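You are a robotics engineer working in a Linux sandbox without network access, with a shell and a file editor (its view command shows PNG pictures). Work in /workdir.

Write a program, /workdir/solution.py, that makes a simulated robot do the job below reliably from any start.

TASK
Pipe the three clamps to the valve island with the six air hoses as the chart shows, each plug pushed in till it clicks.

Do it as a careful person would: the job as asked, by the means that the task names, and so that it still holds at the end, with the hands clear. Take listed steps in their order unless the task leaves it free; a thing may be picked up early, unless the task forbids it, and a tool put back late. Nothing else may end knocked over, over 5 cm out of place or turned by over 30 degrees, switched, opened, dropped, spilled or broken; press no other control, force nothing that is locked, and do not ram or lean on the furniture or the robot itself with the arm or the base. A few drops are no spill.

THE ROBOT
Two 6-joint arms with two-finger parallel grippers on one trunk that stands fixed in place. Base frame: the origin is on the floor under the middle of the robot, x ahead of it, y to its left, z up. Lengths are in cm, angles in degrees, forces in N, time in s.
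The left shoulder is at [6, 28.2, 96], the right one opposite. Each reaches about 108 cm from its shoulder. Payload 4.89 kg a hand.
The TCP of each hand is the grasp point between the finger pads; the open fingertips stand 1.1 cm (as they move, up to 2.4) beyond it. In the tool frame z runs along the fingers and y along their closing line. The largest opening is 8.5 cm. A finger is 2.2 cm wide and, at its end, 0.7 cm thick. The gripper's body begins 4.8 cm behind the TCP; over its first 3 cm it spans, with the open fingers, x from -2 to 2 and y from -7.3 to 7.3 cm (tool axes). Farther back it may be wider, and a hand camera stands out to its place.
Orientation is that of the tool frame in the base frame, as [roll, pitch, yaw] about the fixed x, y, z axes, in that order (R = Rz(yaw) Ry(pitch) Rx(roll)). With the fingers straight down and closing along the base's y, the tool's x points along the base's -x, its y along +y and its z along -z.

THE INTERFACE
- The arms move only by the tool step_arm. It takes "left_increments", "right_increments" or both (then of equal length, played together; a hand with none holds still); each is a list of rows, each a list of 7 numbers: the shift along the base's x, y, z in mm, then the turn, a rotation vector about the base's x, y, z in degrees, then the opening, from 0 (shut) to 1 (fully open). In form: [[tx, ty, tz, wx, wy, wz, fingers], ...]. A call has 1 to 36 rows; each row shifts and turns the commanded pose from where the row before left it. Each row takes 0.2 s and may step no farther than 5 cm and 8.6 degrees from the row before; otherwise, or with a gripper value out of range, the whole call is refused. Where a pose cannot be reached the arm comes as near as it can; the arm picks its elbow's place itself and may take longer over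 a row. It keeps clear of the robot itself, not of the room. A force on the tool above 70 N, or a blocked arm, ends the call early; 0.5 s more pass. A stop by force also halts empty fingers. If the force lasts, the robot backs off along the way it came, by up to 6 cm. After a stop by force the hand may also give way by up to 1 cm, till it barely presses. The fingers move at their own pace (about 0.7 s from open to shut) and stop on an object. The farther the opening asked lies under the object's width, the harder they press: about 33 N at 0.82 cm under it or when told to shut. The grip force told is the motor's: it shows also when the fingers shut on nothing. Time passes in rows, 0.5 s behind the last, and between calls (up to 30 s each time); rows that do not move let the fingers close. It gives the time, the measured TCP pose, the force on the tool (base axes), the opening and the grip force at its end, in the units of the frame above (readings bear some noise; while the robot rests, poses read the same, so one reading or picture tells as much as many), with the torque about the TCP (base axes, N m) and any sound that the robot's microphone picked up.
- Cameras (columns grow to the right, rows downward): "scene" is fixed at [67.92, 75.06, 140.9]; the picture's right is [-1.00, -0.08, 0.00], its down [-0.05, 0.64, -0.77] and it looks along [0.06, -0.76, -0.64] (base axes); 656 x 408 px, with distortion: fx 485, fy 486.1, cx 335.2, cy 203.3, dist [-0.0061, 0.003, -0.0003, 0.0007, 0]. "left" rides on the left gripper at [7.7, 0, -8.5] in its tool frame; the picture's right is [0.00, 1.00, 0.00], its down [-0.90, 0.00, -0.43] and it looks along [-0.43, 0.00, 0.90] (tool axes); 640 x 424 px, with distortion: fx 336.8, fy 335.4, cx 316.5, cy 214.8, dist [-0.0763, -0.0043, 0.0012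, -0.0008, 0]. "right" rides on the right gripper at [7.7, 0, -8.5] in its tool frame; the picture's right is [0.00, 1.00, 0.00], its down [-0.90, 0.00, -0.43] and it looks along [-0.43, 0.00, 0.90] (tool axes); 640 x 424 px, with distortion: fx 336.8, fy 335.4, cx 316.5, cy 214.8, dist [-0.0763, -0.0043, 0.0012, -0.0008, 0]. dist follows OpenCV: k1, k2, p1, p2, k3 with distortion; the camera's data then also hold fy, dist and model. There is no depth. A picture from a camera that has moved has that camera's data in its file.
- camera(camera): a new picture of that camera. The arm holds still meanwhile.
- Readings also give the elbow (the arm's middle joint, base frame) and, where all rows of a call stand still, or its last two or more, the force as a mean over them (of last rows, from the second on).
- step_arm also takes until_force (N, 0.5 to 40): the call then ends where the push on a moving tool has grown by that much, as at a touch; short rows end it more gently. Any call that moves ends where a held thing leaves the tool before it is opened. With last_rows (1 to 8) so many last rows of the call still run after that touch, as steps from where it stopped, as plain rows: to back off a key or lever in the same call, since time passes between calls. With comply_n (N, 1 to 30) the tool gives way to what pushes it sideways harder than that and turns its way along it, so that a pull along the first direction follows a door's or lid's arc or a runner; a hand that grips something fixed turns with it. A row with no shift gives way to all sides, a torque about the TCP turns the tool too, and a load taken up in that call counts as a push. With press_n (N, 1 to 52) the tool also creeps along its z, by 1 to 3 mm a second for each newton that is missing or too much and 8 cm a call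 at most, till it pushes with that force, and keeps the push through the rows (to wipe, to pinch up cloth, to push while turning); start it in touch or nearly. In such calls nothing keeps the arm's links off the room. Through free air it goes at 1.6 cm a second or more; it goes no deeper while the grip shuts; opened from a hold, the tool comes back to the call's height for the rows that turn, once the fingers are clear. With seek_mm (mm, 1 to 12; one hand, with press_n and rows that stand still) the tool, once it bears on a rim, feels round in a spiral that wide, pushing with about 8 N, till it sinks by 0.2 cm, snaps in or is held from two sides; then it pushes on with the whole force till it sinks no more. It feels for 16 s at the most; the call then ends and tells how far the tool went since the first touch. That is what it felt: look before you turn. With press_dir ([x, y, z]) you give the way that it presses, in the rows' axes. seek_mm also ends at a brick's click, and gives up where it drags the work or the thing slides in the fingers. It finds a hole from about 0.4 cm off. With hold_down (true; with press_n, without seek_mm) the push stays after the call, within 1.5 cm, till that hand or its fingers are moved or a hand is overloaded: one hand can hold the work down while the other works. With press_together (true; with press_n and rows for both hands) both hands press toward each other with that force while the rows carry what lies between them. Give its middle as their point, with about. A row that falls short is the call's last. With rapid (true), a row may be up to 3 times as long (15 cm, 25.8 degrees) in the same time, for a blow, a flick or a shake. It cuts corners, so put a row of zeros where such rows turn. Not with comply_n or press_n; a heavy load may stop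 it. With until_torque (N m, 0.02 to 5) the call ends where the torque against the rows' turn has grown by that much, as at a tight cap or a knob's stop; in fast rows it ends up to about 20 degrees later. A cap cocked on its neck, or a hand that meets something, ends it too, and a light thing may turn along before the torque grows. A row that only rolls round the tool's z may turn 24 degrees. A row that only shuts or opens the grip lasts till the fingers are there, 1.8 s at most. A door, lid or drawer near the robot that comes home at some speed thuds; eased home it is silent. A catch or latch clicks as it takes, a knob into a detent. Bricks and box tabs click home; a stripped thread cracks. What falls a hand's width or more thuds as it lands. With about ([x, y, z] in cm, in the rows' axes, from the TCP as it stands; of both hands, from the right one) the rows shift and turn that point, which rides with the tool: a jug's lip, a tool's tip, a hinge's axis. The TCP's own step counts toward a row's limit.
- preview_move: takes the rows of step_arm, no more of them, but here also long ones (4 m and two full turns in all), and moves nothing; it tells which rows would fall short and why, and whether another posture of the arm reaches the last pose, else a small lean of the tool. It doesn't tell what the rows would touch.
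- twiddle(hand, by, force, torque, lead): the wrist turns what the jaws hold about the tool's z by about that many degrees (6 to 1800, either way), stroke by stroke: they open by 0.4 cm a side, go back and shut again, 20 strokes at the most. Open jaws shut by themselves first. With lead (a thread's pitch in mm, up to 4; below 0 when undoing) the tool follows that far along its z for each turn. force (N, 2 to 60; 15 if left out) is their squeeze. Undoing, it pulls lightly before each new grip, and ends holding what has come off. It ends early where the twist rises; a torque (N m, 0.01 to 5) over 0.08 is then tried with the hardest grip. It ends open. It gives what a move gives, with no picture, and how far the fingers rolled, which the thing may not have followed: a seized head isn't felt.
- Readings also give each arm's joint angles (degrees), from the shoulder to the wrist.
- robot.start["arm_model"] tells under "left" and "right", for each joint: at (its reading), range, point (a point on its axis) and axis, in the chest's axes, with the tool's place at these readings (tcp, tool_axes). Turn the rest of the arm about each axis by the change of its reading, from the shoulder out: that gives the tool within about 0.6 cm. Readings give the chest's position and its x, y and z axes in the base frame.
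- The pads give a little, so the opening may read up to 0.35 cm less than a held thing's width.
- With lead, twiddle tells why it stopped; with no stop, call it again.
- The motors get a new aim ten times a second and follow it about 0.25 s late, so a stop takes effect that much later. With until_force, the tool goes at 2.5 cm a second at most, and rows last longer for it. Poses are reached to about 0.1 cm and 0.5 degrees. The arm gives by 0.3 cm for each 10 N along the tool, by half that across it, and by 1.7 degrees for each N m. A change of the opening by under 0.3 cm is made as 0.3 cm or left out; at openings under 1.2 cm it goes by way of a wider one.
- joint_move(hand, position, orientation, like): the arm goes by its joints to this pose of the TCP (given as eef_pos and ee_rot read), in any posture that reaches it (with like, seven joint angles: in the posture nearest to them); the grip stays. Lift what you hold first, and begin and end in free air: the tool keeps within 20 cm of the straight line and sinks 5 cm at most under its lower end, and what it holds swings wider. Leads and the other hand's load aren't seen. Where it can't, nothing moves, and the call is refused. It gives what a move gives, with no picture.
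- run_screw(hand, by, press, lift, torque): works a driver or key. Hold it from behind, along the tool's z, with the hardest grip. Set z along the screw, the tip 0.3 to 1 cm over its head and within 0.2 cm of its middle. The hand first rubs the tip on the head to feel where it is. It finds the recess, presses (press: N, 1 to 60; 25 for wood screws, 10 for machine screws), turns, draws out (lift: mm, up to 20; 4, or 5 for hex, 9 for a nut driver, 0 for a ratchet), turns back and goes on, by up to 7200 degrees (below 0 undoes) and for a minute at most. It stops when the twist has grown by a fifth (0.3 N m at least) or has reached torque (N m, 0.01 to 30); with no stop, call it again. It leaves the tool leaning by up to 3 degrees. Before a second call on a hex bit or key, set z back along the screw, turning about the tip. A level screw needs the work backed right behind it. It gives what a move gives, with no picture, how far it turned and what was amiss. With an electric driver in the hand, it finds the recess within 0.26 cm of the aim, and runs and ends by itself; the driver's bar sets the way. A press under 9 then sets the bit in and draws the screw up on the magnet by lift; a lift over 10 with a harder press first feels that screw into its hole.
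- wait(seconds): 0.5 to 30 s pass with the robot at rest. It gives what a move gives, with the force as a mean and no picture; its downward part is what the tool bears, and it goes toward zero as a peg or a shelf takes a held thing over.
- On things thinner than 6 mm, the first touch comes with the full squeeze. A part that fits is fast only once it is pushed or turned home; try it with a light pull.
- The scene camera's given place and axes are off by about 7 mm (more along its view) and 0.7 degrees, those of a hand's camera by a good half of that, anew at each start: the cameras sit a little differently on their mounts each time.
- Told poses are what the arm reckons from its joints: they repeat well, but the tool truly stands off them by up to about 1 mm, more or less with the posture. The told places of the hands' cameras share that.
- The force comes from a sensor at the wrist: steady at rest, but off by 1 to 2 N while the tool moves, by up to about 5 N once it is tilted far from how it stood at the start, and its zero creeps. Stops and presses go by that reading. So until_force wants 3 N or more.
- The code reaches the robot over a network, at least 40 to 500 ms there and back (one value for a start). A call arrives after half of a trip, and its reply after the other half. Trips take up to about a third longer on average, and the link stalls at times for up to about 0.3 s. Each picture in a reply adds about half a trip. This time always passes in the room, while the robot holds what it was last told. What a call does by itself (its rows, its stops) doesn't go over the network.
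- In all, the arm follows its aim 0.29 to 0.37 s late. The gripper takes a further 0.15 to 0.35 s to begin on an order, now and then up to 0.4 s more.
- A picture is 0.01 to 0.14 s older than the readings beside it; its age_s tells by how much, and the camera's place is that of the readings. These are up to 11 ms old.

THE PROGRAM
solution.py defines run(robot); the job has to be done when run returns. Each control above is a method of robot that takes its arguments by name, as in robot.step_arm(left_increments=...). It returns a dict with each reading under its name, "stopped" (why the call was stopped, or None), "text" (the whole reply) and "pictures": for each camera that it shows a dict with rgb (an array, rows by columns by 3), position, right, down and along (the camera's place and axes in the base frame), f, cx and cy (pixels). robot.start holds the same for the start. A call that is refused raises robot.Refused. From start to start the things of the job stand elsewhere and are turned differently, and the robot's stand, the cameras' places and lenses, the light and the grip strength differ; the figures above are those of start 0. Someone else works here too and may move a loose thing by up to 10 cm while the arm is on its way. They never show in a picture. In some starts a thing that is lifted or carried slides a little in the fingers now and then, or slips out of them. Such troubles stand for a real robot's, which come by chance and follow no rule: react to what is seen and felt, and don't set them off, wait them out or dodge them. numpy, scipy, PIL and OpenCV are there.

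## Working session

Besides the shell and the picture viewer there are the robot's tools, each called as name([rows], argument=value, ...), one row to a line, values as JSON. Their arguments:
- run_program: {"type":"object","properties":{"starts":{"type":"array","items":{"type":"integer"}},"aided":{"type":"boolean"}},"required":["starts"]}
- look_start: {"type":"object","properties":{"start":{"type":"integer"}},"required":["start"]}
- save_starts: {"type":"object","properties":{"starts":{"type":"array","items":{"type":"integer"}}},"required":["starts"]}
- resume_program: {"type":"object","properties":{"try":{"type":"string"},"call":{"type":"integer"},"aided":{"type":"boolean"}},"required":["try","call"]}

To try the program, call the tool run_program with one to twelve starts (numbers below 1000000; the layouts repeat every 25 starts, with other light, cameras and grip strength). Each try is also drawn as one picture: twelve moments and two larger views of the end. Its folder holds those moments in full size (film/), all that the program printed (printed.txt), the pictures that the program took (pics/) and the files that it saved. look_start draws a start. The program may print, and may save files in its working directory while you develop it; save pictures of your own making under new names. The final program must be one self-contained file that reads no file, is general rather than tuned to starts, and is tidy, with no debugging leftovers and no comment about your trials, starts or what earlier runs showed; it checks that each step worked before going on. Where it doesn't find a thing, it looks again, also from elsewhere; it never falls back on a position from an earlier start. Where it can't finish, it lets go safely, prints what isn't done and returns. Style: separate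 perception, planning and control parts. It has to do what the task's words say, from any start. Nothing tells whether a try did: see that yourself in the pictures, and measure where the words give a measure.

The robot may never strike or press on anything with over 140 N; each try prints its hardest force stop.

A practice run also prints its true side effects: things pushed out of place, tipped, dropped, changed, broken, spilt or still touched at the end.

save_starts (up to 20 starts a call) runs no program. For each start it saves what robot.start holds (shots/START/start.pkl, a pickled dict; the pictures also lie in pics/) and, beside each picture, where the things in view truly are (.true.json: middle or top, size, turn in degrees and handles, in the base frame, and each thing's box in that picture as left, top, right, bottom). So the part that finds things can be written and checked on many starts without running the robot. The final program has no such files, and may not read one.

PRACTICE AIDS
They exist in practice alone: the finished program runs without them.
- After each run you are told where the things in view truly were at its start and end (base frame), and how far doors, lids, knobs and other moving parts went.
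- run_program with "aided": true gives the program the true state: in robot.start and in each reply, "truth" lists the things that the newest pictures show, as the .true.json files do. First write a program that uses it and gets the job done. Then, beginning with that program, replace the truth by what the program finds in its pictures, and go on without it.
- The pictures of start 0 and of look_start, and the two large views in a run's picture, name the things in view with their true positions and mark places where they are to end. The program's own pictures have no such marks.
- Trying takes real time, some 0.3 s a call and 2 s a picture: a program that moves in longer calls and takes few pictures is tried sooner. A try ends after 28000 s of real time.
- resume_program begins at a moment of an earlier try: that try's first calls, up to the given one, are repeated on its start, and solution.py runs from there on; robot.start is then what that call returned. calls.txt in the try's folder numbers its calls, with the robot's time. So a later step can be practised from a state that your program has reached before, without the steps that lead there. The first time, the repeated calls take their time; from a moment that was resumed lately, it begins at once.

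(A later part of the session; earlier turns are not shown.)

```bash
cd /workdir && cat src/80_control.py
```

```text
# ======================================================================================
# Control
# ======================================================================================

class Setback(Exception):
    """A step did not work; the program looks again and goes on."""


class GiveUp(Exception):
    """The job cannot be finished."""


class Arms:
    """Moves the two arms along straight lines, and takes their cameras' pictures."""

    MAX_ROWS, MAX_TURN = 36, 8.0

    def __init__(self, robot):
        self.robot, self.readings = robot, robot.start
        self.kinematics = {hand: Kinematics(robot.start["arm_model"][hand], robot.start) for hand in HANDS}
        self.mounts = {hand: np.zeros(6) for hand in HANDS}
        self.openings = dict.fromkeys(HANDS, FULL_OPENING)
        self.sounds = []

    def pose(self, hand):
        axes = Rotation.from_euler("xyz", self.readings[f"{hand}_ee_rot"], degrees=True).as_matrix()
        return Pose(np.array(self.readings[f"{hand}_eef_pos"], float), axes)

    def opening(self, hand):
        return self.readings[f"{hand}_opening"]

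    def force(self, hand):
        return np.array(self.readings[f"{hand}_force"], float)

    def listen(self, reply):
        if reply.get("heard"):
            self.sounds.append(str(reply["heard"]))
        return reply

    def look(self, hand):
        return View(self.listen(self.robot.camera(camera=hand))["pictures"][hand], hand, self.mounts[hand])

    def heard(self, sound):
        """Whether a sound has come since this was last asked."""
        matches = [entry for entry in self.sounds if sound in entry]
        self.sounds = [entry for entry in self.sounds if entry not in matches]
        return bool(matches)

    def rows_along(self, hand, path, step):
        """The rows that take a hand through these poses. It never turns past the back, where the wrist ends."""
        rows, pose = [], self.pose(hand)
        for goal in path:
            headings = [wrap(heading_of(end.axes[:, 1]) - 90) for end in (pose, goal)]
            halfway = Pose((pose.position + goal.position) / 2, tool_axes(np.mean(headings), 0))
            for target in (halfway, goal) if np.ptp(headings) > 160 else (goal,):
                shift, rotation = target.position - pose.position, turn_between(pose.axes, target.axes)
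                count = int(max(np.linalg.norm(shift) / step, np.linalg.norm(rotation) / self.MAX_TURN)) + 1
                rows += [[*(10 * shift / count), *(rotation / count)]] * count
                pose = target
        return rows

    def play(self, rows, **options):
        """Plays rows of increments, given by hand. Tells why they were stopped, or None."""
        length = max(map(len, rows.values()))
        for first in range(0, length, self.MAX_ROWS):
            last = min(first + self.MAX_ROWS, length)
            increments = {f"{hand}_increments": [[*map(float, row), self.openings[hand] / FULL_OPENING]
                                                 for row in (own + [[0.0] * 6] * length)[first:last]]
                          for hand, own in rows.items()}
            self.readings = self.listen(self.robot.step_arm(**increments, **options))
            if self.readings["stopped"]:
                return self.readings["stopped"]
        return None

    def travel(self, paths, step=4.5):
        """Moves through free air along paths of poses, given by hand."""
        stopped = self.play({hand: self.rows_along(hand, path, step) for hand, path in paths.items()})
        if stopped:
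            raise Setback(stopped)

    def reach(self, hand, *path, step=4.5):
        """Moves one hand through free air, and makes sure that it arrives."""
        self.travel({hand: path}, step)
        pose = self.pose(hand)
        if (np.linalg.norm(pose.position - path[-1].position) > 0.5
                or np.linalg.norm(turn_between(pose.axes, path[-1].axes)) > 3):
            raise Setback(f"the {hand} hand fell short of its aim")

    def feel(self, hand, *path, force, step):
        """Moves a hand along a path until it meets a force. Tells whether it did."""
        return self.play({hand: self.rows_along(hand, path, step)}, until_force=force) is not None

    def seek(self, hand, way, force):
        """Feels for a hole with what the hand holds, and presses it in."""
        self.play({hand: [[0.0] * 6] * 3}, press_n=force, seek_mm=4, press_dir=[float(x) for x in way])

    def grip(self, hand, opening):
        self.openings[hand] = opening
        self.play({hand: [[0.0] * 6]})


class Fitter:
    """Does the job: finds the ports, reads the chart, and then pushes in one plug after another."""

    MAX_ROUNDS = 60
    CARRY_HEIGHT = 4.5
    STANDOFF = NIPPLE_LENGTH + 2.2
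    RIM_FORCE, PUSH, SNAG_FORCE, DRAG_FORCE = 12.0, 30.0, 4.5, 6.0

    def __init__(self, robot):
        self.arms = Arms(robot)
        self.scene = None
        self.attempts = {}
        self.touchdowns = {}

    def work(self):
        ports, views = self.find_ports()
        self.scene = Scene(ports)
        self.read_chart(views)
        self.measure_bench()
        for _ in range(self.MAX_ROUNDS):
            try:
                if self.advance():
                    return
            except Setback as setback:
                print(f"Looking again: {setback}")
                self.recover()
        raise GiveUp("too many attempts")

    def advance(self):
        """Takes the next step. Tells whether the job is done."""
        scene = self.scene
        if self.arms.heard("pop") or scene.unlatched() or not scene.free_ports():
            scene.check_seats(self.look_at_row())
            if scene.unlatched():
                self.press_home(scene.unlatched()[0])
                return False
            if not scene.free_ports():
                return True
        jobs = self.survey()
        if not jobs:
            raise Setback("a plug or its hose was not found")
        job = min(jobs, key=lambda job: self.attempts.get(job.plug, 0) // 4)
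        self.attempts[job.plug] = self.attempts.get(job.plug, 0) + 1
        self.tackle(job)
        return False

    def report(self):
        """What is still to be done."""
        if self.scene is None:
            return "no hose is fitted"
        done = [plug.port for plug in self.scene.plugs if plug.clicked]
        missing = [str(k) for k, port in enumerate(self.scene.ports, 1) if port not in done]
        return f"counted from the left, these ports have no plug clicked in: {', '.join(missing) or 'none'}"

    # ---- looking ---------------------------------------------------------------------

    def look_from(self, poses):
        self.arms.openings = dict.fromkeys(HANDS, FULL_OPENING)
        self.arms.travel({hand: [pose] for hand, pose in poses.items()})
        return [self.arms.look(hand) for hand in poses]

    def look_with_both(self, middle, spread, heading=0.0, tilt=0.0, lean=0.0):
        """Two pictures, from poses that mirror each other about a point."""
        return self.look_from({hand: Pose(middle + (0, SIDE[hand] * spread, 0),
                                          tool_axes(SIDE[hand] * heading, tilt, SIDE[hand] * lean)) for hand in HANDS})

    def look_with_one(self, hand, pose):
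        """A picture from one hand, with the other out of the way."""
        other = HANDS[1 - HANDS.index(hand)]
        self.arms.travel({hand: [pose], other: [parked_pose(self.scene, other)]})
        return self.arms.look(hand)

    def look_at_row(self, spread=15.0):
        row = self.scene.row
        return self.look_with_both(row.point(-7, 0, row.origin[2] + 16), spread)

    def find_ports(self):
        """Gives the ports from left to right, and the pictures that show them."""
        views, row = [], None
        for x, y, z, tilt in ((62, 0, 98, 40), (72, 0, 100, 15), (58, 8, 102, 25), (66, -8, 96, 30), (50, 0, 100, 35)):
            views += self.look_with_both(np.array([x, y, z], float), 19, 0, tilt)
            row = find_port_row([ring for view in views for ring in find_rings(view)])
            if row:
                break
        else:
            raise GiveUp("the ports were not found")
        close_looks = ((-13, 0, 19, -25, 20, 0), (-12, 0, 16, 15, 20, -20), (-15, 0, 20, -10, 35, 15),
                       (-14, 6, 16, 0, 20, 0), (-14, -6, 16, 0, 20, 0), (-20, 0, 24, -10, 30, 0))
        for count, (depth, lateral, spread, heading, tilt, lean) in enumerate(close_looks, 1):
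            views += self.look_with_both(row[0] + (depth, lateral, 11), spread, heading, tilt, lean)
            if count >= 3:
                ports = locate_ports(views, self.arms.mounts)
                if [port.colour for port in ports] in (list(order) * (PORT_COUNT // 2) for order in (COLOURS, COLOURS[::-1])):
                    return ports, views
        raise GiveUp("not all twelve ports were found")

    def read_chart(self, label_views):
        scene, row = self.scene, self.scene.row
        hands = sorted(HANDS, key=lambda hand: -SIDE[hand] * row.origin[1])
        for hand, spread, depth, tilt in zip(hands * 2, (20, 15, 12.5, 24), (-10, -10, -7, -18), (68, 68, 62, 64)):
            pose = Pose(row.point(depth, 3 * SIDE[hand], row.origin[2] + 22), tool_axes(row.heading, tilt))
            scene.partner = read_piping(self.look_with_one(hand, pose), label_views, row, scene.ports)
            if scene.partner:
                return
            label_views = label_views + self.look_at_row(spread)
        raise GiveUp("the chart could not be read")

    def measure_bench(self):
        row = self.scene.row
        for depth, spread, height in ((-20, 15, 22), (-26, 15, 26), (-16, 18, 18)):
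            views = self.look_with_both(row.point(depth, 0, row.origin[2] + height), spread)
            self.scene.bench = find_bench_height(views, row, lambda points: row.local(points)[0] < -3)
            if self.scene.bench is not None:
                return
        raise GiveUp("no plugs were found on the bench")

    def survey(self):
        """Looks over the bench, from more places until the next job is beyond doubt. Gives the jobs."""
        scene = self.scene
        scene.begin_survey()
        for depth, spread, height in ((-20, 17, 36), (-29, 15, 34), (-15, 27, 30), (-18, 14, 22)):
            scene.add_overviews(self.look_with_both(scene.row.point(depth, 0, scene.bench + height), spread))
            jobs = plan_jobs(scene)
            if (len(scene.plugs) == PORT_COUNT and jobs and jobs[0].hose.margin > 4
                    and (jobs[0].plug.score > 0 or scene.votes.get(frozenset(jobs[0].hose.plugs), 0) > 7)):
                break
        return [job for job in jobs if job.hose.margin > 2]

    def inspect(self, hand, plug):
        """Takes a close look at a plug."""
        heading = self.scene.row.heading + np.clip(wrap(plug.heading - self.scene.row.heading), -90, 90)
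        poses = [camera_pose(plug.centre, 21, heading, tilt) for tilt in (0, 8, 16, 24)]
        view = self.look_with_one(hand, next((pose for pose in poses if self.arms.kinematics[hand].slack(pose) >= LEAST_SLACK),
                                             poses[-1]))
        before = plug.centre
        self.scene.track([view])
        if np.linalg.norm(plug.centre - before) > 3:
            raise Setback(f"a {plug.colour} plug has moved")
        return view

    # ---- handling --------------------------------------------------------------------

    def tackle(self, job):
        """Pushes a plug in if the fingers can get at it, or else drags it into the open."""
        scene, kinematics, plug = self.scene, self.arms.kinematics, job.plug
        hand, tilts = choose_hand(scene, kinematics, plug, job.port)
        views = [self.inspect(hand, plug), *scene.views]
        lying = find_raised_plug(views[:3], plug)
        plug.centre, plug.axis = lying.centre, lying.axis
        failures = self.touchdowns.setdefault(plug, [])
        grip = plan_grip(scene, views, plug, hand, tilts, failures) if plug.score > 0 else None
        patience = 1.0 + 0.2 * self.attempts[plug]
        if grip is None or grip.cost > patience:
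            haul = plan_haul(scene, kinematics, views, job, failures)
            if haul and (grip is None or 0.5 * haul.cost + patience < grip.cost):
                failures.append(haul.pose.position)
                return self.haul(haul)
        if grip is None:
            raise Setback(f"the fingers cannot get at a {plug.colour} plug")
        failures.append(grip.touchdown[0].position)
        return self.connect(job, grip)

    def let_go(self):
        """Opens a hand that holds something a little, and lifts it clear."""
        for hand in HANDS:
            if self.arms.openings[hand] == 0:
                self.arms.grip(hand, max(self.arms.opening(hand) + 1.1, 1.5))
            self.lift_clear(hand)

    def lift_clear(self, hand):
        """Lifts a hand above the work. A taut hose that clings to a finger is given slack, so that it slips off."""
        arms = self.arms
        for _ in range(6):
            pose = arms.pose(hand)
            rise = self.scene.row.origin[2] + 12 - pose.position[2]
            if rise < 1 or not arms.feel(hand, pose.moved(rise * UP), force=self.SNAG_FORCE, step=0.5):
                return
            pose, slack = arms.pose(hand), unit(arms.force(hand) * (1, 1, 0) + 0.01 * self.scene.row.axis)
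            ends = [pose.moved(distance * slack) for distance in (4, 2, 1)]
            arms.feel(hand, next((end for end in ends if hand_is_clear(self.scene, end, arms.opening(hand))), pose),
                      force=2 * self.SNAG_FORCE, step=0.5)
        raise GiveUp(f"the {hand} hand is caught")

    def recover(self):
        """Lets go after a setback. What a hand holds in the air is set down first."""
        arms = self.arms
        for hand in HANDS:
            pose = arms.pose(hand)
            drop = pose.position[2] - (self.scene.bench + FINGER_REACH + 0.5)
            if arms.openings[hand] == 0 and arms.opening(hand) > 0.15 and drop > 1 and not self.scene.unlatched():
                arms.feel(hand, pose.moved(-drop * UP), force=4, step=0.5)
        self.let_go()

    def take(self, grasp, overshoot=0.0):
        """Brings the open fingers round a thing and shuts them. Tells whether they hold something of its width."""
        arms, hand = self.arms, grasp.hand
        pose, arms.openings[hand] = grasp.touchdown
        backward = -pose.axes[:, 2]
        arms.reach(hand, *[pose.moved(9 * backward)] * 3, pose.moved(2.4 * backward), step=2.5)
        arms.feel(hand, pose.moved(-overshoot * backward), force=4, step=0.3)
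        if arms.pose(hand).position[2] - pose.position[2] > 0.22:
            raise Setback("something lies under the fingers")
        if grasp.entry:
            arms.grip(hand, grasp.opening)
            arms.feel(hand, grasp.pose, force=self.DRAG_FORCE, step=0.3)
        arms.grip(hand, 0.0)
        return -0.33 < arms.opening(hand) - grasp.width < 0.15

    def drag(self, hand, shift):
        """Drags what a hand holds along the bench, as far as it goes lightly."""
        start = self.arms.pose(hand)
        end = start.moved(shift)
        self.arms.feel(hand, start.moved(0.4 * UP), end.moved(0.4 * UP), force=self.DRAG_FORCE, step=0.5)

    def haul(self, grasp):
        """Drags a plug into the open by its hose."""
        arms, hand = self.arms, grasp.hand
        other = HANDS[1 - HANDS.index(hand)]
        arms.travel({hand: [grasp.pose.moved(14 * UP)], other: [parked_pose(self.scene, other)]})
        if not self.take(grasp, overshoot=0.2):
            raise Setback(f"the fingers missed a hose and closed to {arms.opening(hand):.2f} cm")
        self.drag(hand, grasp.shift)
        self.let_go()

    def connect(self, job, grasp):
        """Takes a plug, carries it over the other hoses to its port, and puts it in."""
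        arms, hand = self.arms, grasp.hand
        gripped = self.take(grasp)
        held = in_tool(job.plug, arms.pose(hand))
        held = Plug(held.colour, held.centre * (1, 0, 1), unit(held.axis * (1, 0, 1)))
        if grasp.shift is not None:
            self.drag(hand, grasp.shift)
        if not gripped:
            raise Setback(f"the fingers missed a {held.colour} plug and closed to {arms.opening(hand):.2f} cm")
        tool = arms.pose(hand)
        goal = placing_pose(held, seated_plug(job.port, self.STANDOFF), grasp.tilt)
        high = goal.moved(self.CARRY_HEIGHT * UP)
        lifted = tool.moved((high.position - tool.position) * UP)
        retreat = min((high.position - lifted.position) @ job.port.axis, 0) * job.port.axis
        arms.reach(hand, lifted, lifted.moved(retreat), high, goal, step=2.0)
        self.insert(grasp, held, job.plug, job.port)

    def insert(self, grasp, held, plug, port):
        """Pushes in a plug that is held before its port, or else lays it down to be taken afresh."""
        if not self.push_in(grasp.hand, grasp.tilt, held, plug, port):
            self.put_down(grasp.hand, plug, held, plan_put_down(self.scene, self.arms.kinematics, grasp, held, port))
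            raise Setback(f"a {plug.colour} plug did not go in")
        self.let_go()

    def push_in(self, hand, tilt, held, plug, port):
        """Lines a held plug up by sight and pushes it in. Tells whether it stays in the port."""
        arms, seen = self.arms, held
        for _ in range(2):
            view, tool = arms.look(hand), arms.pose(hand)
            seen = find_held_plug(view, in_base(seen, tool), tool)
            if seen is None:
                return False
            seen = in_tool(seen, tool)
            slipped = (held.centre - seen.centre) @ held.axis
            if not -0.9 < slipped < 0.45 or seen.axis @ held.axis < np.cos(np.radians(12)):
                return False
            sighted = Port(port.colour, sight_port(view, port), port.axis)
            home = placing_pose(seen, seated_plug(sighted), tilt)
            arms.reach(hand, home.moved(-(NIPPLE_LENGTH + 0.5) * port.axis), step=0.6)
            self.scene.seat(plug, port)
            if arms.feel(hand, home.moved(-0.6 * port.axis), force=self.RIM_FORCE, step=0.08):
                arms.seek(hand, port.axis, self.RIM_FORCE)
            if (arms.pose(hand).position - home.position) @ port.axis > 0.45 - NIPPLE_LENGTH:
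                plug.clicked = self.click_in(hand, home, port)
                return True
            self.scene.unseat(plug)
            arms.reach(hand, home.moved(-self.STANDOFF * port.axis), step=0.6)
        return False

    def click_in(self, hand, home, port):
        """Pushes a plug that has entered its port straight on, and eases off again. Tells whether it clicked."""
        arms = self.arms
        for overshoot in (0.6, 1.1):
            pose = arms.pose(hand)
            seated = pose.moved(((home.position - pose.position) @ port.axis) * port.axis)
            arms.feel(hand, seated.moved(overshoot * port.axis), seated, force=self.PUSH, step=0.08)
            if arms.heard("snap"):
                return True
        return False

    def put_down(self, hand, plug, held, pose):
        arms = self.arms
        tool = arms.pose(hand)
        lifted = tool.moved(self.CARRY_HEIGHT * UP)
        arms.reach(hand, lifted, pose.moved((lifted.position - pose.position) * UP), pose.moved(1.5 * UP), step=2.0)
        arms.feel(hand, pose, force=4, step=0.3)
        laid = in_base(held, pose)
        plug.centre, plug.axis = laid.centre, laid.axis

    def press_home(self, plug):
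        """Takes a plug that sits in its port without being latched, and pushes it the rest of the way."""
        scene, arms, port = self.scene, self.arms, plug.port
        hand, tilts = choose_hand(scene, arms.kinematics, plug, port)
        tilt = tilts[0] if tilts else max(TILTS)
        pose = plug_pose(scene, plug, tilt)
        other = HANDS[1 - HANDS.index(hand)]
        arms.travel({hand: [pose.moved(12 * UP)], other: [parked_pose(scene, other)]})
        gap = (seated_plug(port).centre - plug.centre) @ port.axis
        if not self.take(Grasp(hand, tilt, pose, 2.6, 2 * BODY_RADIUS)):
            raise Setback(f"the fingers missed a {plug.colour} plug in its port")
        plug.clicked = self.click_in(hand, pose.moved(gap * port.axis), port) or gap < SEATED_GAP
        self.let_go()

    def withdraw(self):
        """Lets go, and takes both hands away from the work."""
        if self.scene is not None:
            self.let_go()
            self.arms.travel({hand: [parked_pose(self.scene, hand)] for hand in HANDS})


def run(robot):
    fitter = Fitter(robot)
    try:
        fitter.work()
        print("All six hoses are fitted as the chart shows.")
    except (GiveUp, Setback, robot.Refused) as reason:
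        print(f"Not finished ({reason}): {fitter.report()}.")
    with contextlib.suppress(GiveUp, Setback, robot.Refused):
        fitter.withdraw()
```

```bash
cd /workdir && cat src/40_plugs.py src/50_hoses.py
```

```text
# ---- plugs ---------------------------------------------------------------------------

LEAD_STEP = 0.25


@dataclass(eq=False)
class Plug:
    """A plug by the middle of its coloured body and its axis, which points to the nipple."""
    colour: str
    centre: np.ndarray
    axis: np.ndarray
    score: float = 1.0
    port: Port = None
    clicked: bool = False

    @property
    def heading(self):
        return heading_of(self.axis)

    @property
    def tip(self):
        return self.centre + self.axis * (BODY_LENGTH / 2 + NIPPLE_LENGTH)

    @property
    def tail(self):
        return self.centre - self.axis * (BODY_LENGTH / 2 + FERRULE_LENGTH)


def seated_plug(port, gap=0.0):
    return Plug(port.colour, port.position - port.axis * (BODY_LENGTH / 2 + gap), port.axis)


def facing_axes(view, centre, axis):
    """Two unit vectors across a plug's axis: towards the camera, and sideways to it."""
    side = unit(np.cross(axis, view.position - centre))
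    return np.cross(side, axis), side


def plug_likeness(view, colour, centres, axes):
    """How well plugs at these poses match the picture: a coloured body between two steel ends."""
    near, side = facing_axes(view, centres, axes)
    half = BODY_LENGTH / 2

    def share(image, stations, radius, angles):
        t, a = (grid.ravel() for grid in np.meshgrid(stations, np.radians(angles)))
        frame = np.stack([axes, near, side], axis=-2)
        offsets = np.stack([t, radius * np.cos(a), radius * np.sin(a)], axis=-1)
        return view.at(image, centres[..., None, :] + offsets @ frame).mean(axis=-1)

    own, likely = view.paint[colour], view.likely[colour]
    body = share(likely, np.linspace(0.25 - half, half - 0.25, 5), BODY_RADIUS, (-52, -20, 20, 52))
    ferrule = share(own, [-half - 0.5 * FERRULE_LENGTH], FERRULE_RADIUS, (-50, 0, 50))
    nose = share(own, [half + 0.35, half + 0.7], BODY_RADIUS, (-45, 0, 45))
    flanks = share(own, (-0.9, 0.0, 0.9), BODY_RADIUS + 0.4, (-90, 90))
    hose = share(likely, -half - FERRULE_LENGTH - np.array([0.45, 0.8, 1.15]), HOSE_RADIUS, [0])
    return body - 0.35 * ferrule - 0.35 * nose - 0.3 * flanks + 0.25 * (hose - 1)


def find_lead(view, plug):
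    """Points along the first stretch of a plug's hose, LEAD_STEP apart, and how well the picture bears them out."""
    kinks, bends = (grid.reshape(-1, 1) for grid in np.meshgrid(np.arange(-8, 8.1, 2), np.arange(-9, 9.1, 0.75)))
    lengths = np.arange(0, 6, LEAD_STEP)
    ways = direction(plug.heading + 180 + kinks + bends * lengths)
    sag = (BODY_RADIUS - HOSE_RADIUS) * ramp(lengths, 0.5, 6)[:, None] * UP
    leads = plug.tail + LEAD_STEP * (np.cumsum(ways, axis=1) - ways) - sag
    shares = np.mean([view.at(view.likely[plug.colour], leads + side * np.cross(UP, ways), outside=0.5)
                      for side in (-0.2, 0, 0.2)], axis=0)
    scores = np.average(shares, axis=1, weights=8 - lengths) - 0.004 * (abs(kinks) + abs(bends))[:, 0]
    return leads[scores.argmax()], scores.max()


def outline_of(view, plug):
    """Points on the edge of a plug's coloured body, with their outward directions."""
    near, side = facing_axes(view, plug.centre, plug.axis)
    sight = view.position - plug.centre
    graze = BODY_RADIUS / (sight @ near)
    points, outward = [], []
    for sign in (-1, 1):
        rim = graze * near + sign * np.sqrt(1 - graze ** 2) * side
        for station in np.linspace(-0.25, 0.4, 7) * BODY_LENGTH:
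            points.append(plug.centre + station * plug.axis + BODY_RADIUS * rim)
            outward.append(rim)
    for sign, stub in ((-1, FERRULE_RADIUS), (1, NIPPLE_RADIUS)):
        radius = stub if sign * (sight @ plug.axis) > BODY_LENGTH / 2 else BODY_RADIUS
        for angle in np.radians([-36, -18, 0, 18, 36]):
            points.append(plug.centre + sign * (BODY_LENGTH / 2 - BODY_BEVEL) * plug.axis
                          + radius * (np.cos(angle) * near + np.sin(angle) * side))
            outward.append(sign * plug.axis)
    return np.array(points), np.array(outward)


def find_edges(view, plug, reach):
    """Where the body's colour ends along each outward line: pixels, image normals, and which were found."""
    points, outward = outline_of(view, plug)
    pixels = view.project(points)
    normals = unit(view.project(points + 0.1 * outward) - pixels)
    scale = view.focal[0] / np.linalg.norm(plug.centre - view.position)
    steps = np.linspace(-1, 1, 41) * max(3.0, reach * scale)
    lines = pixels[:, None] + steps[:, None] * normals[:, None]
    profiles = view.sample(view.tint[plug.colour], lines)
    offsets, found = find_fall(profiles, steps, 0.55 * max(np.percentile(profiles[:, :15], 75), 0.4))
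    return pixels + offsets[:, None] * normals, normals, found


def fit_plug(views, guess, spread, frame=None, start=(0, 0, 0, 0, 0), width_slack=0.6):
    """Fits a plug's pose to the edges of its body.

    `spread` says how far the guess may be off: along the three axes of `frame` (by default ahead,
    sideways and up), in heading and in pitch. The fit begins at the offsets `start`. The body may seem
    `width_slack` pixels too wide or narrow. The result's score is the share of edges that agree.
    """
    if frame is None:
        frame = turn([0, 0, guess.heading])
    on_side = np.arange(24) < 14

    def posed(x):
        axis = turn(frame[:, 2] * x[3]) @ turn(frame[:, 1] * -x[4]) @ guess.axis
        return Plug(guess.colour, guess.centre + frame @ x[:3], axis)

    def errors(x, edges):
        plug, swell = posed(x), np.where(on_side, x[5], x[6])
        return np.concatenate([(((view.project(outline_of(view, plug)[0]) - pixels) * normals).sum(axis=1) + swell)[found]
                               for view, (pixels, normals, found) in zip(views, edges)])

    x, prior = np.array([*start, 0.0, 0.0]), np.array([*spread, width_slack, 0.6])
    for reach in (0.6, 0.35):
        edges = [find_edges(view, posed(x), reach) for view in views]
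        for _ in range(3):
            error = errors(x, edges)
            slope = np.array([(errors(x + step, edges) - error) / 0.01 for step in 0.01 * np.eye(len(x))]).T
            weight = 1 / (0.7 ** 2 + error ** 2 / 2)
            x = x - np.linalg.solve(slope.T * weight @ slope + np.diag(prior ** -2),
                                    slope.T * weight @ error + x / prior ** 2)
    plug = posed(x)
    plug.score = (abs(errors(x, edges)) < 1.5).sum() / (len(on_side) * len(views))
    return plug


def find_plugs(view, axis_height, allowed):
    """The plugs that lie on the bench in a picture, where `allowed` (a test of points) lets them be."""
    depth = cv2.distanceTransform((view.painted > 0.5).astype(np.uint8), cv2.DIST_L2, 5)
    rows, columns = np.nonzero(depth >= 2.0)
    if not len(rows):
        return []
    points = view.on_plane(np.stack([columns, rows], axis=1), UP * axis_height)
    sight = points - view.position
    ranges = np.linalg.norm(sight, axis=1)
    keep = (depth[rows, columns] * ranges / view.focal[0] > 0.47) & (sight @ view.axes[:, 2] > 0) & (ranges < 75)
    points = points[keep & allowed(points)]
    points = np.unique(np.round(points / 0.25) * 0.25 * (1, 1, 0) + UP * axis_height, axis=0)
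    headings = np.arange(-180.0, 180.0, 10.0)
    found = []
    for colour in COLOURS:
        nearby = cv2.dilate(view.paint[colour], np.ones((9, 9), np.uint8))
        spots = points[view.at(nearby, points) > 0.5]
        if not len(spots):
            continue
        centres, axes = np.broadcast_arrays(spots[:, None], direction(headings)[None])
        scores = plug_likeness(view, colour, centres, axes)
        found += [Plug(colour, spots[k], direction(headings[scores[k].argmax()]), scores[k].max())
                  for k in np.flatnonzero(scores.max(axis=1) > 0.45)]
    plugs = []
    for plug in sorted(found, key=lambda p: -p.score):
        if all(abs((plug.centre - p.centre) @ p.axis) > 2.4
               or np.linalg.norm(np.cross(plug.centre - p.centre, p.axis)) > 1.2 for p in plugs):
            plugs.append(plug)
    for plug in plugs:
        fitted = fit_plug([view], plug, (0.3, 0.2, 0.001, 8.0, 0.01))
        plug.centre, plug.axis = fitted.centre, fitted.axis
        if find_lead(view, Plug(plug.colour, plug.centre, -plug.axis))[1] > find_lead(view, plug)[1] + 0.1:
            plug.axis = -plug.axis
    return plugs


def find_held_plug(view, expected, tool):
    """The plug between the fingers, which may have slid or swung from where it was gripped; None if it is gone."""
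    hinge = tool.axes[:, 1]
    frame = np.column_stack([expected.axis, hinge, np.cross(expected.axis, hinge)])
    ahead, swing = (grid.ravel() for grid in np.meshgrid(np.arange(-2.0, 2.0, 0.1), np.arange(-30, 41, 5.0)))
    scores = plug_likeness(view, expected.colour, expected.centre + ahead[:, None] * expected.axis,
                           turn(-swing[:, None] * hinge) @ expected.axis)
    best = np.argmax(scores - 0.03 * abs(ahead) - 0.001 * abs(swing))
    fits = [fit_plug([view], expected, (0.25, 0.15, 0.06, 0.5, 1.0), frame, width_slack=3),
            fit_plug([view], expected, (0.4, 0.15, 0.2, 0.5, 15.0), frame, (ahead[best], 0, 0, 0, swing[best]), 3)]
    plug = fits[1] if fits[1].score > fits[0].score + 0.1 else fits[0]
    hose = view.at(view.likely[plug.colour], plug.tail - np.array([0.3, 0.55, 0.8])[:, None] * plug.axis).mean()
    return plug if plug.score > 0.55 and hose > 0.5 else None


def find_raised_plug(views, plug):
    """A plug's pose from several pictures if they agree that it lies on something, else the plug as it is."""
    fitted = fit_plug(views, plug, (0.3, 0.2, 0.4, 3.0, 8.0))
    raised = fitted.centre[2] > plug.centre[2] + 0.25
    return fitted if raised and fitted.score > 0.7 else plug


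def find_seat_gap(views, port):
    """How far the plug in a port stands out from its seat; None if there is no plug."""
    gaps = np.arange(-0.1, NIPPLE_LENGTH + 0.3, 0.05)
    centres = seated_plug(port).centre - gaps[:, None] * port.axis
    axes = np.broadcast_to(port.axis, centres.shape)
    scores = np.mean([plug_likeness(view, port.colour, centres, axes) for view in views], axis=0)
    if scores.max() < 0.45:
        return None
    fitted = fit_plug(views, seated_plug(port, gaps[scores.argmax()]), (0.3, 0.1, 0.02, 1.0, 1.0))
    return (seated_plug(port).centre - fitted.centre) @ port.axis


def find_bench_height(views, row, allowed):
    """The height of the bench top, from the plugs that lie on it, seen in two pictures."""
    depth, lateral = np.meshgrid(np.arange(-30, -3, 0.3), np.arange(-30, 30, 0.15))
    heights = row.origin[2] - np.arange(0.5, 9.0, 0.15)
    agreement = [np.prod([view.at(view.painted, row.point(depth, lateral, height)) for view in views], axis=0).sum()
                 for height in heights]
    rough = heights[np.argmax(agreement)] + BODY_RADIUS - HOSE_RADIUS
    fits = [fit_plug(views, plug, (0.5, 0.5, 0.5, 8.0, 0.01))
            for view in views for plug in find_plugs(view, rough, allowed)]
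    heights = [plug.centre[2] for plug in fits if plug.score > 0.8]
    return np.median(heights) - BODY_RADIUS if len(heights) >= 3 else None


# ---- hoses ---------------------------------------------------------------------------

TRACE_STEP = 0.5


def hose_costs(view, colour):
    """What it costs a traced hose to pass each pixel: nothing on its colour, little where it may be hidden."""
    other = cv2.dilate(view.paint[COLOURS[1 - COLOURS.index(colour)]], np.ones((3, 3), np.uint8))
    own = ramp(view.tint[colour], 0.08, 0.42)
    return ((1 - own) * (1 - 0.7 * np.maximum(other, view.hidden))).astype(np.float32)


def hose_end(view, plug, height):
    """Where a plug's hose seems to begin on a level plane, its heading there, and the length that this adds."""
    first, second = view.on_plane(view.project(np.array([plug.tail, plug.tail - plug.axis])), UP * height)
    return first, heading_of(second - first), 0.7 * (first - plug.tail) @ plug.axis


def trace_hose(view, costs, plug, others, height):
    """Follows a plug's hose by beam search. Gives the cost and the course of the best way to each other plug."""
    start, heading, extra = hose_end(view, plug, height)
    ends = [hose_end(view, other, height) for other in others]
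    bends = np.array([-28.0, -16.0, -8.0, -3.0, 0.0, 3.0, 8.0, 16.0, 28.0])
    points, headings, totals = start[None], np.array([heading]), np.zeros(1)
    history, best = [], [(np.inf, 0, 0)] * len(others)
    for step in range(1, int((HOSE_LENGTH + 8) / TRACE_STEP)):
        parents = np.repeat(np.arange(len(points)), len(bends))
        headings = (headings[:, None] + bends).ravel()
        points = points[parents] + TRACE_STEP * direction(headings)
        totals = (totals[:, None] + 0.5 * (bends / 25) ** 2).ravel() + view.at(costs, points, outside=0.3)
        order = np.argsort(totals)
        cells = np.round(np.column_stack([points[:, :2] / 0.2, headings % 360 / 8])[order]) @ (1e8, 1e3, 1)
        keep = order[np.sort(np.unique(cells, return_index=True)[1])[:900]]
        points, headings, totals = points[keep], headings[keep], totals[keep]
        history.append((points, parents[keep]))
        for k, (end, end_heading, end_extra) in enumerate(ends):
            surplus = step * TRACE_STEP - HOSE_LENGTH - extra - end_extra
            if abs(surplus) < 8:
                final = (totals + ((points - end) ** 2).sum(axis=1) / 0.4 ** 2 + (surplus / 1.5) ** 2
                         + (wrap(headings - end_heading - 180) / 30) ** 2)
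                best[k] = min(best[k], (final.min(), step, final.argmin()))
    results = []
    for cost, steps, index in best:
        course = []
        for points, parents in reversed(history[:steps]):
            course.append(points[index])
            index = parents[index]
        results.append((cost, np.array([start] + course[::-1])))
    return results


def centre_on_hose(views, colour, point, heading):
    """The middle of a hose near a traced point, where it may be off the bench, and how surely it is there."""
    across, rise = (grid.ravel() for grid in np.meshgrid(np.arange(-0.8, 0.81, 0.08), np.arange(0, 1.7, 0.2)))
    middles = point + across[:, None] * direction(heading + 90) + rise[:, None] * UP
    points = middles[:, None] + np.array([-0.8, -0.4, 0, 0.4, 0.8])[:, None] * direction(heading)
    shown = [view for view in views if view.shows(point)]
    if not shown:
        return point, 0.0
    strength = np.min([view.at(ramp(view.tint[colour], 0.1, 0.7), points).mean(axis=1) for view in shown], axis=0)
    best = np.argmax(strength - 0.1 * abs(across) - 0.08 * rise)
    return middles[best], min(view.at(view.paint[colour], points[best]).mean() for view in shown)


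def occupancy(views, points):
    """How likely each point in space is in a plug or a hose: only if no picture shows it to be free."""
    return np.min([view.at(view.unsure, points, outside=1.0) for view in views], axis=0)


def draw_beads(image, view, centres, radius, value):
    """Draws a row of balls into a picture."""
    for centre, pixel in zip(centres, view.project(centres)):
        size = radius * view.focal[0] / ((centre - view.position) @ view.axes[:, 2])
        if pixel[0] > -999:
            cv2.circle(image, tuple(int(16 * x) for x in pixel), int(16 * size), value, -1, cv2.LINE_8, 4)


class Clutter:
    """All that is near a thing to be gripped, but not that thing. The first of the pictures shows it best."""

    def __init__(self, views, hose, plug, other_plugs):
        self.view, *self.others = views
        self.image = self.view.painted.copy()
        draw_beads(self.image, self.view, hose, HOSE_RADIUS + 0.2, 0)
        for other in other_plugs:
            draw_beads(self.image, self.view, np.linspace(other.tail + 0.3 * other.axis, other.centre, 8), FERRULE_RADIUS, 1)
            draw_beads(self.image, self.view, np.linspace(other.centre, other.tip - 0.2 * other.axis, 16), NIPPLE_RADIUS, 1)
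        if plug:
            draw_beads(self.image, self.view, plug.centre + np.linspace(-1.1, 1.1, 12)[:, None] * plug.axis, BODY_RADIUS + 0.15, 0)
        self.image = np.maximum(self.image, self.view.hidden)

    def on_bench(self, points):
        return self.view.at(self.image, points, outside=1.0)

    def in_air(self, points):
        return np.minimum(self.on_bench(points), occupancy(self.others, points))
```

```bash
cd /workdir && cat dev/t10.py dev/state.py dev/hook.py dev/extra.py dev/build.sh dev/brief.py dev/lib.py; sed -n 95,112p src/70_planning.py
```

```text
# draw the planned grips: RUN:n,n ...
from state import *
S=load(); ims=[]
for a in sys.argv[1:]:
    name,ns=a.split(':'); R=State(S,name); J={j[0]:j for j in R.jobs()}
    for n in map(int,ns.split(',')):
        _,i,port,c,d,l=J[n]; sc,close=R.at_job(n); sc.track([close])
        plug=min((p for p in sc.loose() if p.colour[0]==c),key=lambda p:np.linalg.norm((p.centre-sc.row.point(d,l,74.7))))
        views=[close,*sc.views]; ly=S.find_raised_plug(views[:3],plug); plug.centre,plug.axis=ly.centre,ly.axis
        hand,tilts=S.choose_hand(sc,R.kin,plug,sc.ports[port]); g=S.plan_grip(sc,views,plug,hand,tilts,[])
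        im=close.rgb[...,::-1].copy(); P=lambda p: np.round(close.project(p)).astype(np.int32)
        cv2.polylines(im,[P(S.find_lead(close,plug)[0])],False,(255,255,255),1); cv2.line(im,P(plug.centre),P(plug.tip),(0,255,255),1)
        if g:
            for (pose,o),col in (((g.pose,g.opening),(0,255,0)),(g.touchdown,(0,255,255))):
                for sg in (-1,1):
                    q=np.array([[x,sg*y,2.35] for x,y in((-1.1,o/2),(1.1,o/2),(1.1,o/2+.7),(-1.1,o/2+.7))])@pose.axes.T+pose.position
                    cv2.polylines(im,[P(q)],True,col,1)
        u,w=P(plug.centre); im=cv2.copyMakeBorder(im,200,200,200,200,0)[w+200-135:w+200+135,u+200-100:u+200+100][::-1,::-1].copy()
        cv2.putText(im,'%s#%d s%.2f %s'%(name.split('start')[1],n,plug.score,'none' if g is None else 'c%.2f'%g.cost),(2,14),0,0.45,(0,255,0),1)
        if g: cv2.putText(im,'t%d z%.2f b%.1f'%(g.tilt,g.pose.position[2]-sc.bench,0 if g.shift is None else np.linalg.norm(g.shift)),(2,264),0,0.45,(0,255,0),1)
        ims.append(im)
while len(ims)%9: ims.append(ims[0]*0)
cv2.imwrite('/workdir/v/a.png',np.vstack([np.hstack(ims[i:i+9]) for i in range(0,len(ims),9)]))
# scene state of a run at an `advance` (from snap.pkl), for the current sources
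import sys,pickle,glob,re,numpy as np,cv2
sys.path.insert(0,'/workdir/dev')
from lib import load
from pics import files
class State:
    def __init__(s,S,name):
        s.S=S; s.d=glob.glob('/workdir/runs/'+name)[0]; s.start,s.L=pickle.load(open(s.d+'/log.pkl','rb')); s.F=files(s.d)
        s.snap=pickle.load(open(s.d+'/snap.pkl','rb')); s.V={}
        s.mounts=pickle.loads(s.snap[min(s.snap)])[1]
        s.kin={h:S.Kinematics(s.start['arm_model'][h],s.start) for h in S.HANDS}
        s.text=open(s.d+'/log.txt').read().split('\n')
    def view(s,n):
        if n not in s.V:
            _,k,r=s.L[n-1]; h=k['camera']
            s.V[n]=s.S.View(dict(r['pictures'][h],rgb=cv2.imread(s.F[n])[...,::-1].copy()),h,s.mounts[h])
        return s.V[n]
    def scene(s,n):
        """scene at the last advance before call n, and that call count"""
        S=s.S; k=max(c for c in s.snap if c<n); ports,_,bench,plugs=pickle.loads(s.snap[k])
        sc=S.Scene([S.Port(*p) for p in ports]); sc.bench=bench
        sc.partner={p:sc.ports[j] for p,j in zip(sc.ports,[4,5,8,9,0,1,10,11,2,3,6,7])}
        sc.plugs=[S.Plug(c,ce,ax,score,None if port is None else sc.ports[port],cl) for c,ce,ax,score,port,cl in plugs]
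        return sc,k
    def jobs(s):
        """(call of the last overview, plug index, port index, colour, depth, lateral) of each job"""
        out=[]; n=0
        for l in s.text:
            w=l.split()
            if w and w[0].startswith('#'): n=int(w[0][1:])
            m=re.match(r'JOB (\d+) ([rb])\((\S+),(\S+),h(\S+)\) (\d+)',l)
            if m: out.append((n,int(m[1]),int(m[6]),m[2],float(m[3]),float(m[4])))
        return out
    def at_job(s,n,trace=False):
        """scene after the survey that ends with call n, and the close view"""
        sc,k=s.scene(n); cams=[c for c in sorted(s.F) if k<c<=n]
        views=[s.view(c) for c in cams]
        if trace: sc.add_overviews(views)
        else: sc.views=views; sc.track(views)
        close=s.view(min(c for c in s.F if c>n))
        return sc,close


# ================= development hook (never part of the final file) =================
import pickle as _pickle, time as _time, traceback as _tb, builtins as _bi
_LOG = []; _TXT = []
np.set_printoptions(suppress=True, precision=2, linewidth=220)
def _say(*a):
    _TXT.append(' '.join(str(x) for x in a))
    if _LIVE: _bi.print(_TXT[-1])
_LIVE = False
def print(*a):
    _say('PRINT', *a)
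def _P(p):
    return None if p is None else '%s(%.2f %.2f %.2f h%.0f p%.1f s%.2f)' % (p.colour[0], *p.centre, p.heading, np.degrees(np.arcsin(p.axis[2])), p.score)
class _Robot:
    def __init__(s, robot):
        s._r = robot; s.start = robot.start; s.Refused = robot.Refused
    def __getattr__(s, name):
        def call(**k):
            t = _time.time(); r = getattr(s._r, name)(**k)
            slim = dict(r); slim['pictures'] = {c: {a: b for a, b in p.items() if a != 'rgb'} for c, p in (r.get('pictures') or {}).items()}
            _LOG.append((name, k, slim)); n = len(_LOG)
            if name == 'camera': _say('  #%d cam %s' % (n, k['camera']))
            else:
                hs = [h for h in HANDS if h + '_increments' in k]; opt = {a: b for a, b in k.items() if 'incr' not in a and a != 'press_dir'}
                h = hs[0] if len(hs) == 1 else None
                info = '' if h is None else '%s %s F%s o%.2f/%.0f' % (np.array(r[h + '_eef_pos']), np.array(r[h + '_ee_rot']), r[h + '_force'], r[h + '_opening'], r[h + '_finger_force'])
                went = [l for l in r['text'].split('\n') if 'since the first touch' in l]
                _say('  #%d t%.0f(%.0f) %s n%d %s %s %s %s %s' % (n, r['time'], _time.time() - t, ''.join(x[0] for x in hs), len(k[hs[0] + '_increments']) if hs else 0, opt or '', info, r.get('heard') or '', (r['stopped'] or '')[:110].replace('the force on the tool changed by as much as was asked; the commanded pose now lies', 'force'), went[0][-24:] if went else ''))
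            return r
        return call
def _wrap(owner, name, before=None, after=None):
    f = owner[name] if isinstance(owner, dict) else getattr(owner, name)
    def g(*a, **k):
        if before: before(*a, **k)
        r = f(*a, **k)
        if after: after(r, *a, **k)
        return r
    if isinstance(owner, dict): owner[name] = g
    else: setattr(owner, name, g)
_G = globals()
exec(_EXTRA)
_run = run
def run(robot):
    t = _time.time(); c = _time.process_time()
    try: _run(_Robot(robot))
    except Exception: _say('CRASH', _tb.format_exc())
    finally:
        _say('real %.0f cpu %.0f calls %d' % (_time.time() - t, _time.process_time() - c, len(_LOG)))
        if not _LIVE:
            st = dict(robot.start); st['pictures'] = {}
            _pickle.dump((st, _LOG), open('log.pkl', 'wb')); open('log.txt', 'w').write('\n'.join(_TXT) + '\n')
            _bi.print(' | '.join(l[:70] for l in _TXT if l.startswith(('PRINT', 'CRASH', 'real')))[-400:])
_wrap(Fitter, 'find_ports', after=lambda r, s: _say('ports', r[0][0].position, r[0][-1].position, s.arms.mounts))
def _pp(r, v, lv, row, P):
    got = r and [P.index(r[q]) for q in P]
    _say('chart', 'ok' if got == [4, 5, 8, 9, 0, 1, 10, 11, 2, 3, 6, 7] else got)
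_wrap(_G, 'read_piping', after=_pp)
_wrap(Fitter, 'measure_bench', after=lambda r, s: _say('bench %.2f' % s.scene.bench))
def _sv(r, s):
    sc = s.scene
    _say('SURVEY', ' '.join('%d%s(%.0f,%.0f,h%.0f,%.2f)' % (sc.plugs.index(p), p.colour[0], *sc.row.local(p.centre), p.heading, p.score) for p in sc.loose()),
         '||', ' '.join('%d-%d v%.0f m%.0f' % (*map(sc.plugs.index, h.plugs), sc.votes.get(frozenset(h.plugs), 0), min(h.margin, 99)) for c in COLOURS for h in sc.hoses(c)))
_wrap(Fitter, 'survey', after=_sv)
_SNAP = {}
def _adv(s):
    sc = s.scene; v, sc.views = sc.views, []
    _SNAP[len(_LOG)] = _pickle.dumps(([(p.colour, p.position, p.axis) for p in sc.ports], s.arms.mounts, sc.bench,
        [(p.colour, p.centre, p.axis, p.score, p.port and sc.ports.index(p.port), p.clicked) for p in sc.plugs]))
    sc.views = v
    if not _LIVE: _pickle.dump(_SNAP, open('snap.pkl', 'wb'))
_wrap(Fitter, 'advance', before=_adv)
_wrap(Fitter, 'tackle', before=lambda s, j: _say('JOB', s.scene.plugs.index(j.plug), '%s(%.1f,%.1f,h%.0f)' % (j.plug.colour[0], *s.scene.row.local(j.plug.centre), j.plug.heading), s.scene.ports.index(j.port), j.port.position))
_wrap(Fitter, 'inspect', after=lambda r, s, h, p: _say('  inspect', _P(p)))
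_wrap(_G, 'find_raised_plug', after=lambda r, v, p: r is p or _say('NOTE raised %.1f' % (r.centre[2] - p.centre[2])))
_wrap(_G, 'plan_grip', after=lambda r, *a: _say('NOTE', 'nogrip' if r is None else 'c%.2f' % r.cost))
_wrap(_G, 'plan_haul', after=lambda r, sc, a, v, j, f: _say('NOTE', 'nohaul' if r is None else 'haul%.2f' % r.cost))
_wrap(Fitter, 'haul', before=lambda s, g: _say('NOTE HAUL@(%.0f,%.0f)by(%.0f,%.0f)' % (*s.scene.row.local(g.pose.position), *g.shift[:2])))
_wrap(Fitter, 'take', before=lambda s, g, **k: (_say('  take', g.pose.position), _say('NOTE %s%d o%.1f z%.2f' % (g.hand[0], g.tilt, g.opening, g.pose.position[2] - s.scene.bench) + ('' if g.entry is None else ' SLIDE%.1f/%.1f' % (-(g.entry.position - g.pose.position) @ g.pose.axes[:, 0], g.entry_opening)) + ('' if g.shift is None or g.width < 1 else ' BACK%.1f' % np.linalg.norm(g.shift)))))
_wrap(Fitter, 'press_home', before=lambda s, p: _say('JOB', s.scene.plugs.index(p), 'PRESS', s.scene.ports.index(p.port)))
_wrap(Fitter, 'put_down', before=lambda s, h, p, held, pose: _say('NOTE PUTDOWN(%.0f,%.0f)' % s.scene.row.local(pose.position)))
_wrap(Fitter, 'click_in', after=lambda r, *a: r or _say('NOTE NOCLICK'))
_wrap(_G, 'find_held_plug', after=lambda r, v, e, t: _say('NOTE held', None if r is None else 'p%.0f s%.2f %.2f,%.2f,%.2f' % (np.degrees(np.arcsin(r.axis[2])), r.score, *(r.centre - e.centre))))
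_wrap(_G, 'sight_port', after=lambda r, v, p: _say('  ring', r - p.position))
_wrap(_G, 'find_seat_gap', after=lambda r, v, p: _say('NOTE', 'g-' if r is None else 'g%.2f' % r))
_wrap(Scene, 'check_seats', before=lambda s, v: _say('JOB seats'))
#!/bin/bash
# build.sh [final]
cd /workdir
cat src/*.py > solution.py
if [ "$1" != final ]; then
  python3 - <<'PY'
import os
e=open('/workdir/dev/extra.py').read()
if os.path.exists('/workdir/dev/extra2.py'): e+=open('/workdir/dev/extra2.py').read()
open('/workdir/solution.py','a').write('\n_EXTRA = '+repr(e)+open('/workdir/dev/hook.py').read())
PY
fi
python3 -c "import ast;ast.parse(open('/workdir/solution.py').read())" && wc -l solution.py
# brief.py [-a] GLOB.. : one line per job; without -a, clean jobs are only counted
import sys,glob,re
ALL='-a' in sys.argv
for d in sorted(sum((glob.glob('/workdir/runs/%s'%a) for a in sys.argv[1:] if a!='-a'),[])):
    out=[]; cur=''; clean=0; head=''; n=''
    def flush():
        global cur,clean
        if cur:
            if cur.split()[1]=='seats' and not ALL:
                g=[float(x) for x in re.findall(r'g(-?\d\.\d+)',cur)]; cur=re.sub(r' g-?\d\.\d+','',cur)+' n%d %.2f..%.2f'%(len(g),min(g+[9]),max(g+[-9]))
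            if not ALL and re.fullmatch(r'\S+ \d+ \S+ \d+ c0.[0-2]\d \S+ \S+ z2.[5-8]\d held p-?\d s\S+ -?0.[0-2]\d,-?0.[0-2]\d,-?0.[0-2]\d SNAP',cur) and 'z2.8' not in cur: clean+=1; out.append('.'+cur.split()[3])
            else: out.append('\n'+cur[:300]+' ')
        cur=''
    for l in open(d+'/log.txt'):
        l=l.rstrip(); w=l.split()
        if not w: continue
        if w[0].startswith('#'):
            n=w[0]
            if 'seek_mm' in l:
                m=re.search(r'(\[[^[]*\])[^[]*$',l); cur+=' seek%s'%(m.group(1).replace(' ','') if m else '')
            if "'until_force': 4.5" in l and 'stopped' in l: cur+=' SNAG'
            if "'until_force': 30" in l and 'snap' not in l: cur+=' NOSNAP'
            if "'until_force': 6" in l and 'stopped' in l: cur+=' GUARD'
            for k in('snap','pop','thud'):
                if k in l.replace('stopped',''): cur+=' '+k.upper()
        elif w[0]=='JOB': flush(); cur=n+' '+' '.join(w[1:4])
        elif w[0]=='PRINT': cur+=' !! '+' '.join(w[1:]).replace('Looking again: ','').replace('All six hoses are fitted as the chart shows.','DONE')[:90]
        elif w[0]=='NOTE': cur+=' '+' '.join(w[1:])
        elif w[0] in('real','bench','chart'): head+=' '+l
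        elif w[0]=='CRASH': head+=' CRASH '+open(d+'/log.txt').read().split('CRASH')[1][-500:]
    flush(); print('=====',d[14:],head); print(''.join(out).strip('\n'))
import glob,pickle,sys,time,json,os
import numpy as np,cv2
def load(upto='99'):
    g={'__name__':'sol'}
    import types; m=types.ModuleType('sol'); sys.modules['sol']=m
    src=''.join(open(f).read() for f in sorted(glob.glob('/workdir/src/*.py')) if os.path.basename(f)[:2]<=upto)
    open('/tmp/sol_src.py','w').write(src)
    exec(compile(src,'/tmp/sol_src.py','exec'),m.__dict__); return m
def survey(S,d):
    L=pickle.load(open(d+'/log.pkl','rb')); mounts={h:np.zeros(6) for h in S.HANDS}
    V=[S.View(r['pictures'][k['camera']],k['camera'],mounts[k['camera']]) for n,k,r in L if n=='camera' and k['camera']!='scene']
    T={}
    for n,k,r in L:
        for t in r.get('truth',[]):
            if 'plug' in t['name']: T[tuple(np.round(t['centre'][:2]))]=t
    return V,mounts,list(T.values())
np.set_printoptions(suppress=True,precision=2,linewidth=200)
    """The plugs that can be pushed in next, with their ports, the most promising first.

    Hoses that have one end in come first. The others are ordered and shared out among the links
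    so that as few loose plugs as possible come to lie under fitted hoses.
    """
    free = scene.free_ports()
    hoses = [hose for colour in COLOURS for hose in scene.hoses(colour)]
    begun = [Job(plug, scene.partner[mate.port], hose) for hose in hoses
             for plug, mate in (hose.plugs, hose.plugs[::-1]) if plug.port is None and mate.port]
    links = [(port, scene.partner[port]) for k, port in enumerate(scene.ports) if scene.partner[port] in scene.ports[k:]]
    open_links = frozenset(link for link in links if all(port in free for port in link))
    fresh = frozenset(hose for hose in hoses if not any(plug.port for plug in hose.plugs))
    moves = {(hose, link): opening_moves(scene, hose, link, links)
             for hose in hoses for link in links if hose in fresh and hose.plugs[0].colour == link[0].colour}

    @cache
    def choices(hoses_left, links_left):
        ranked = []
```

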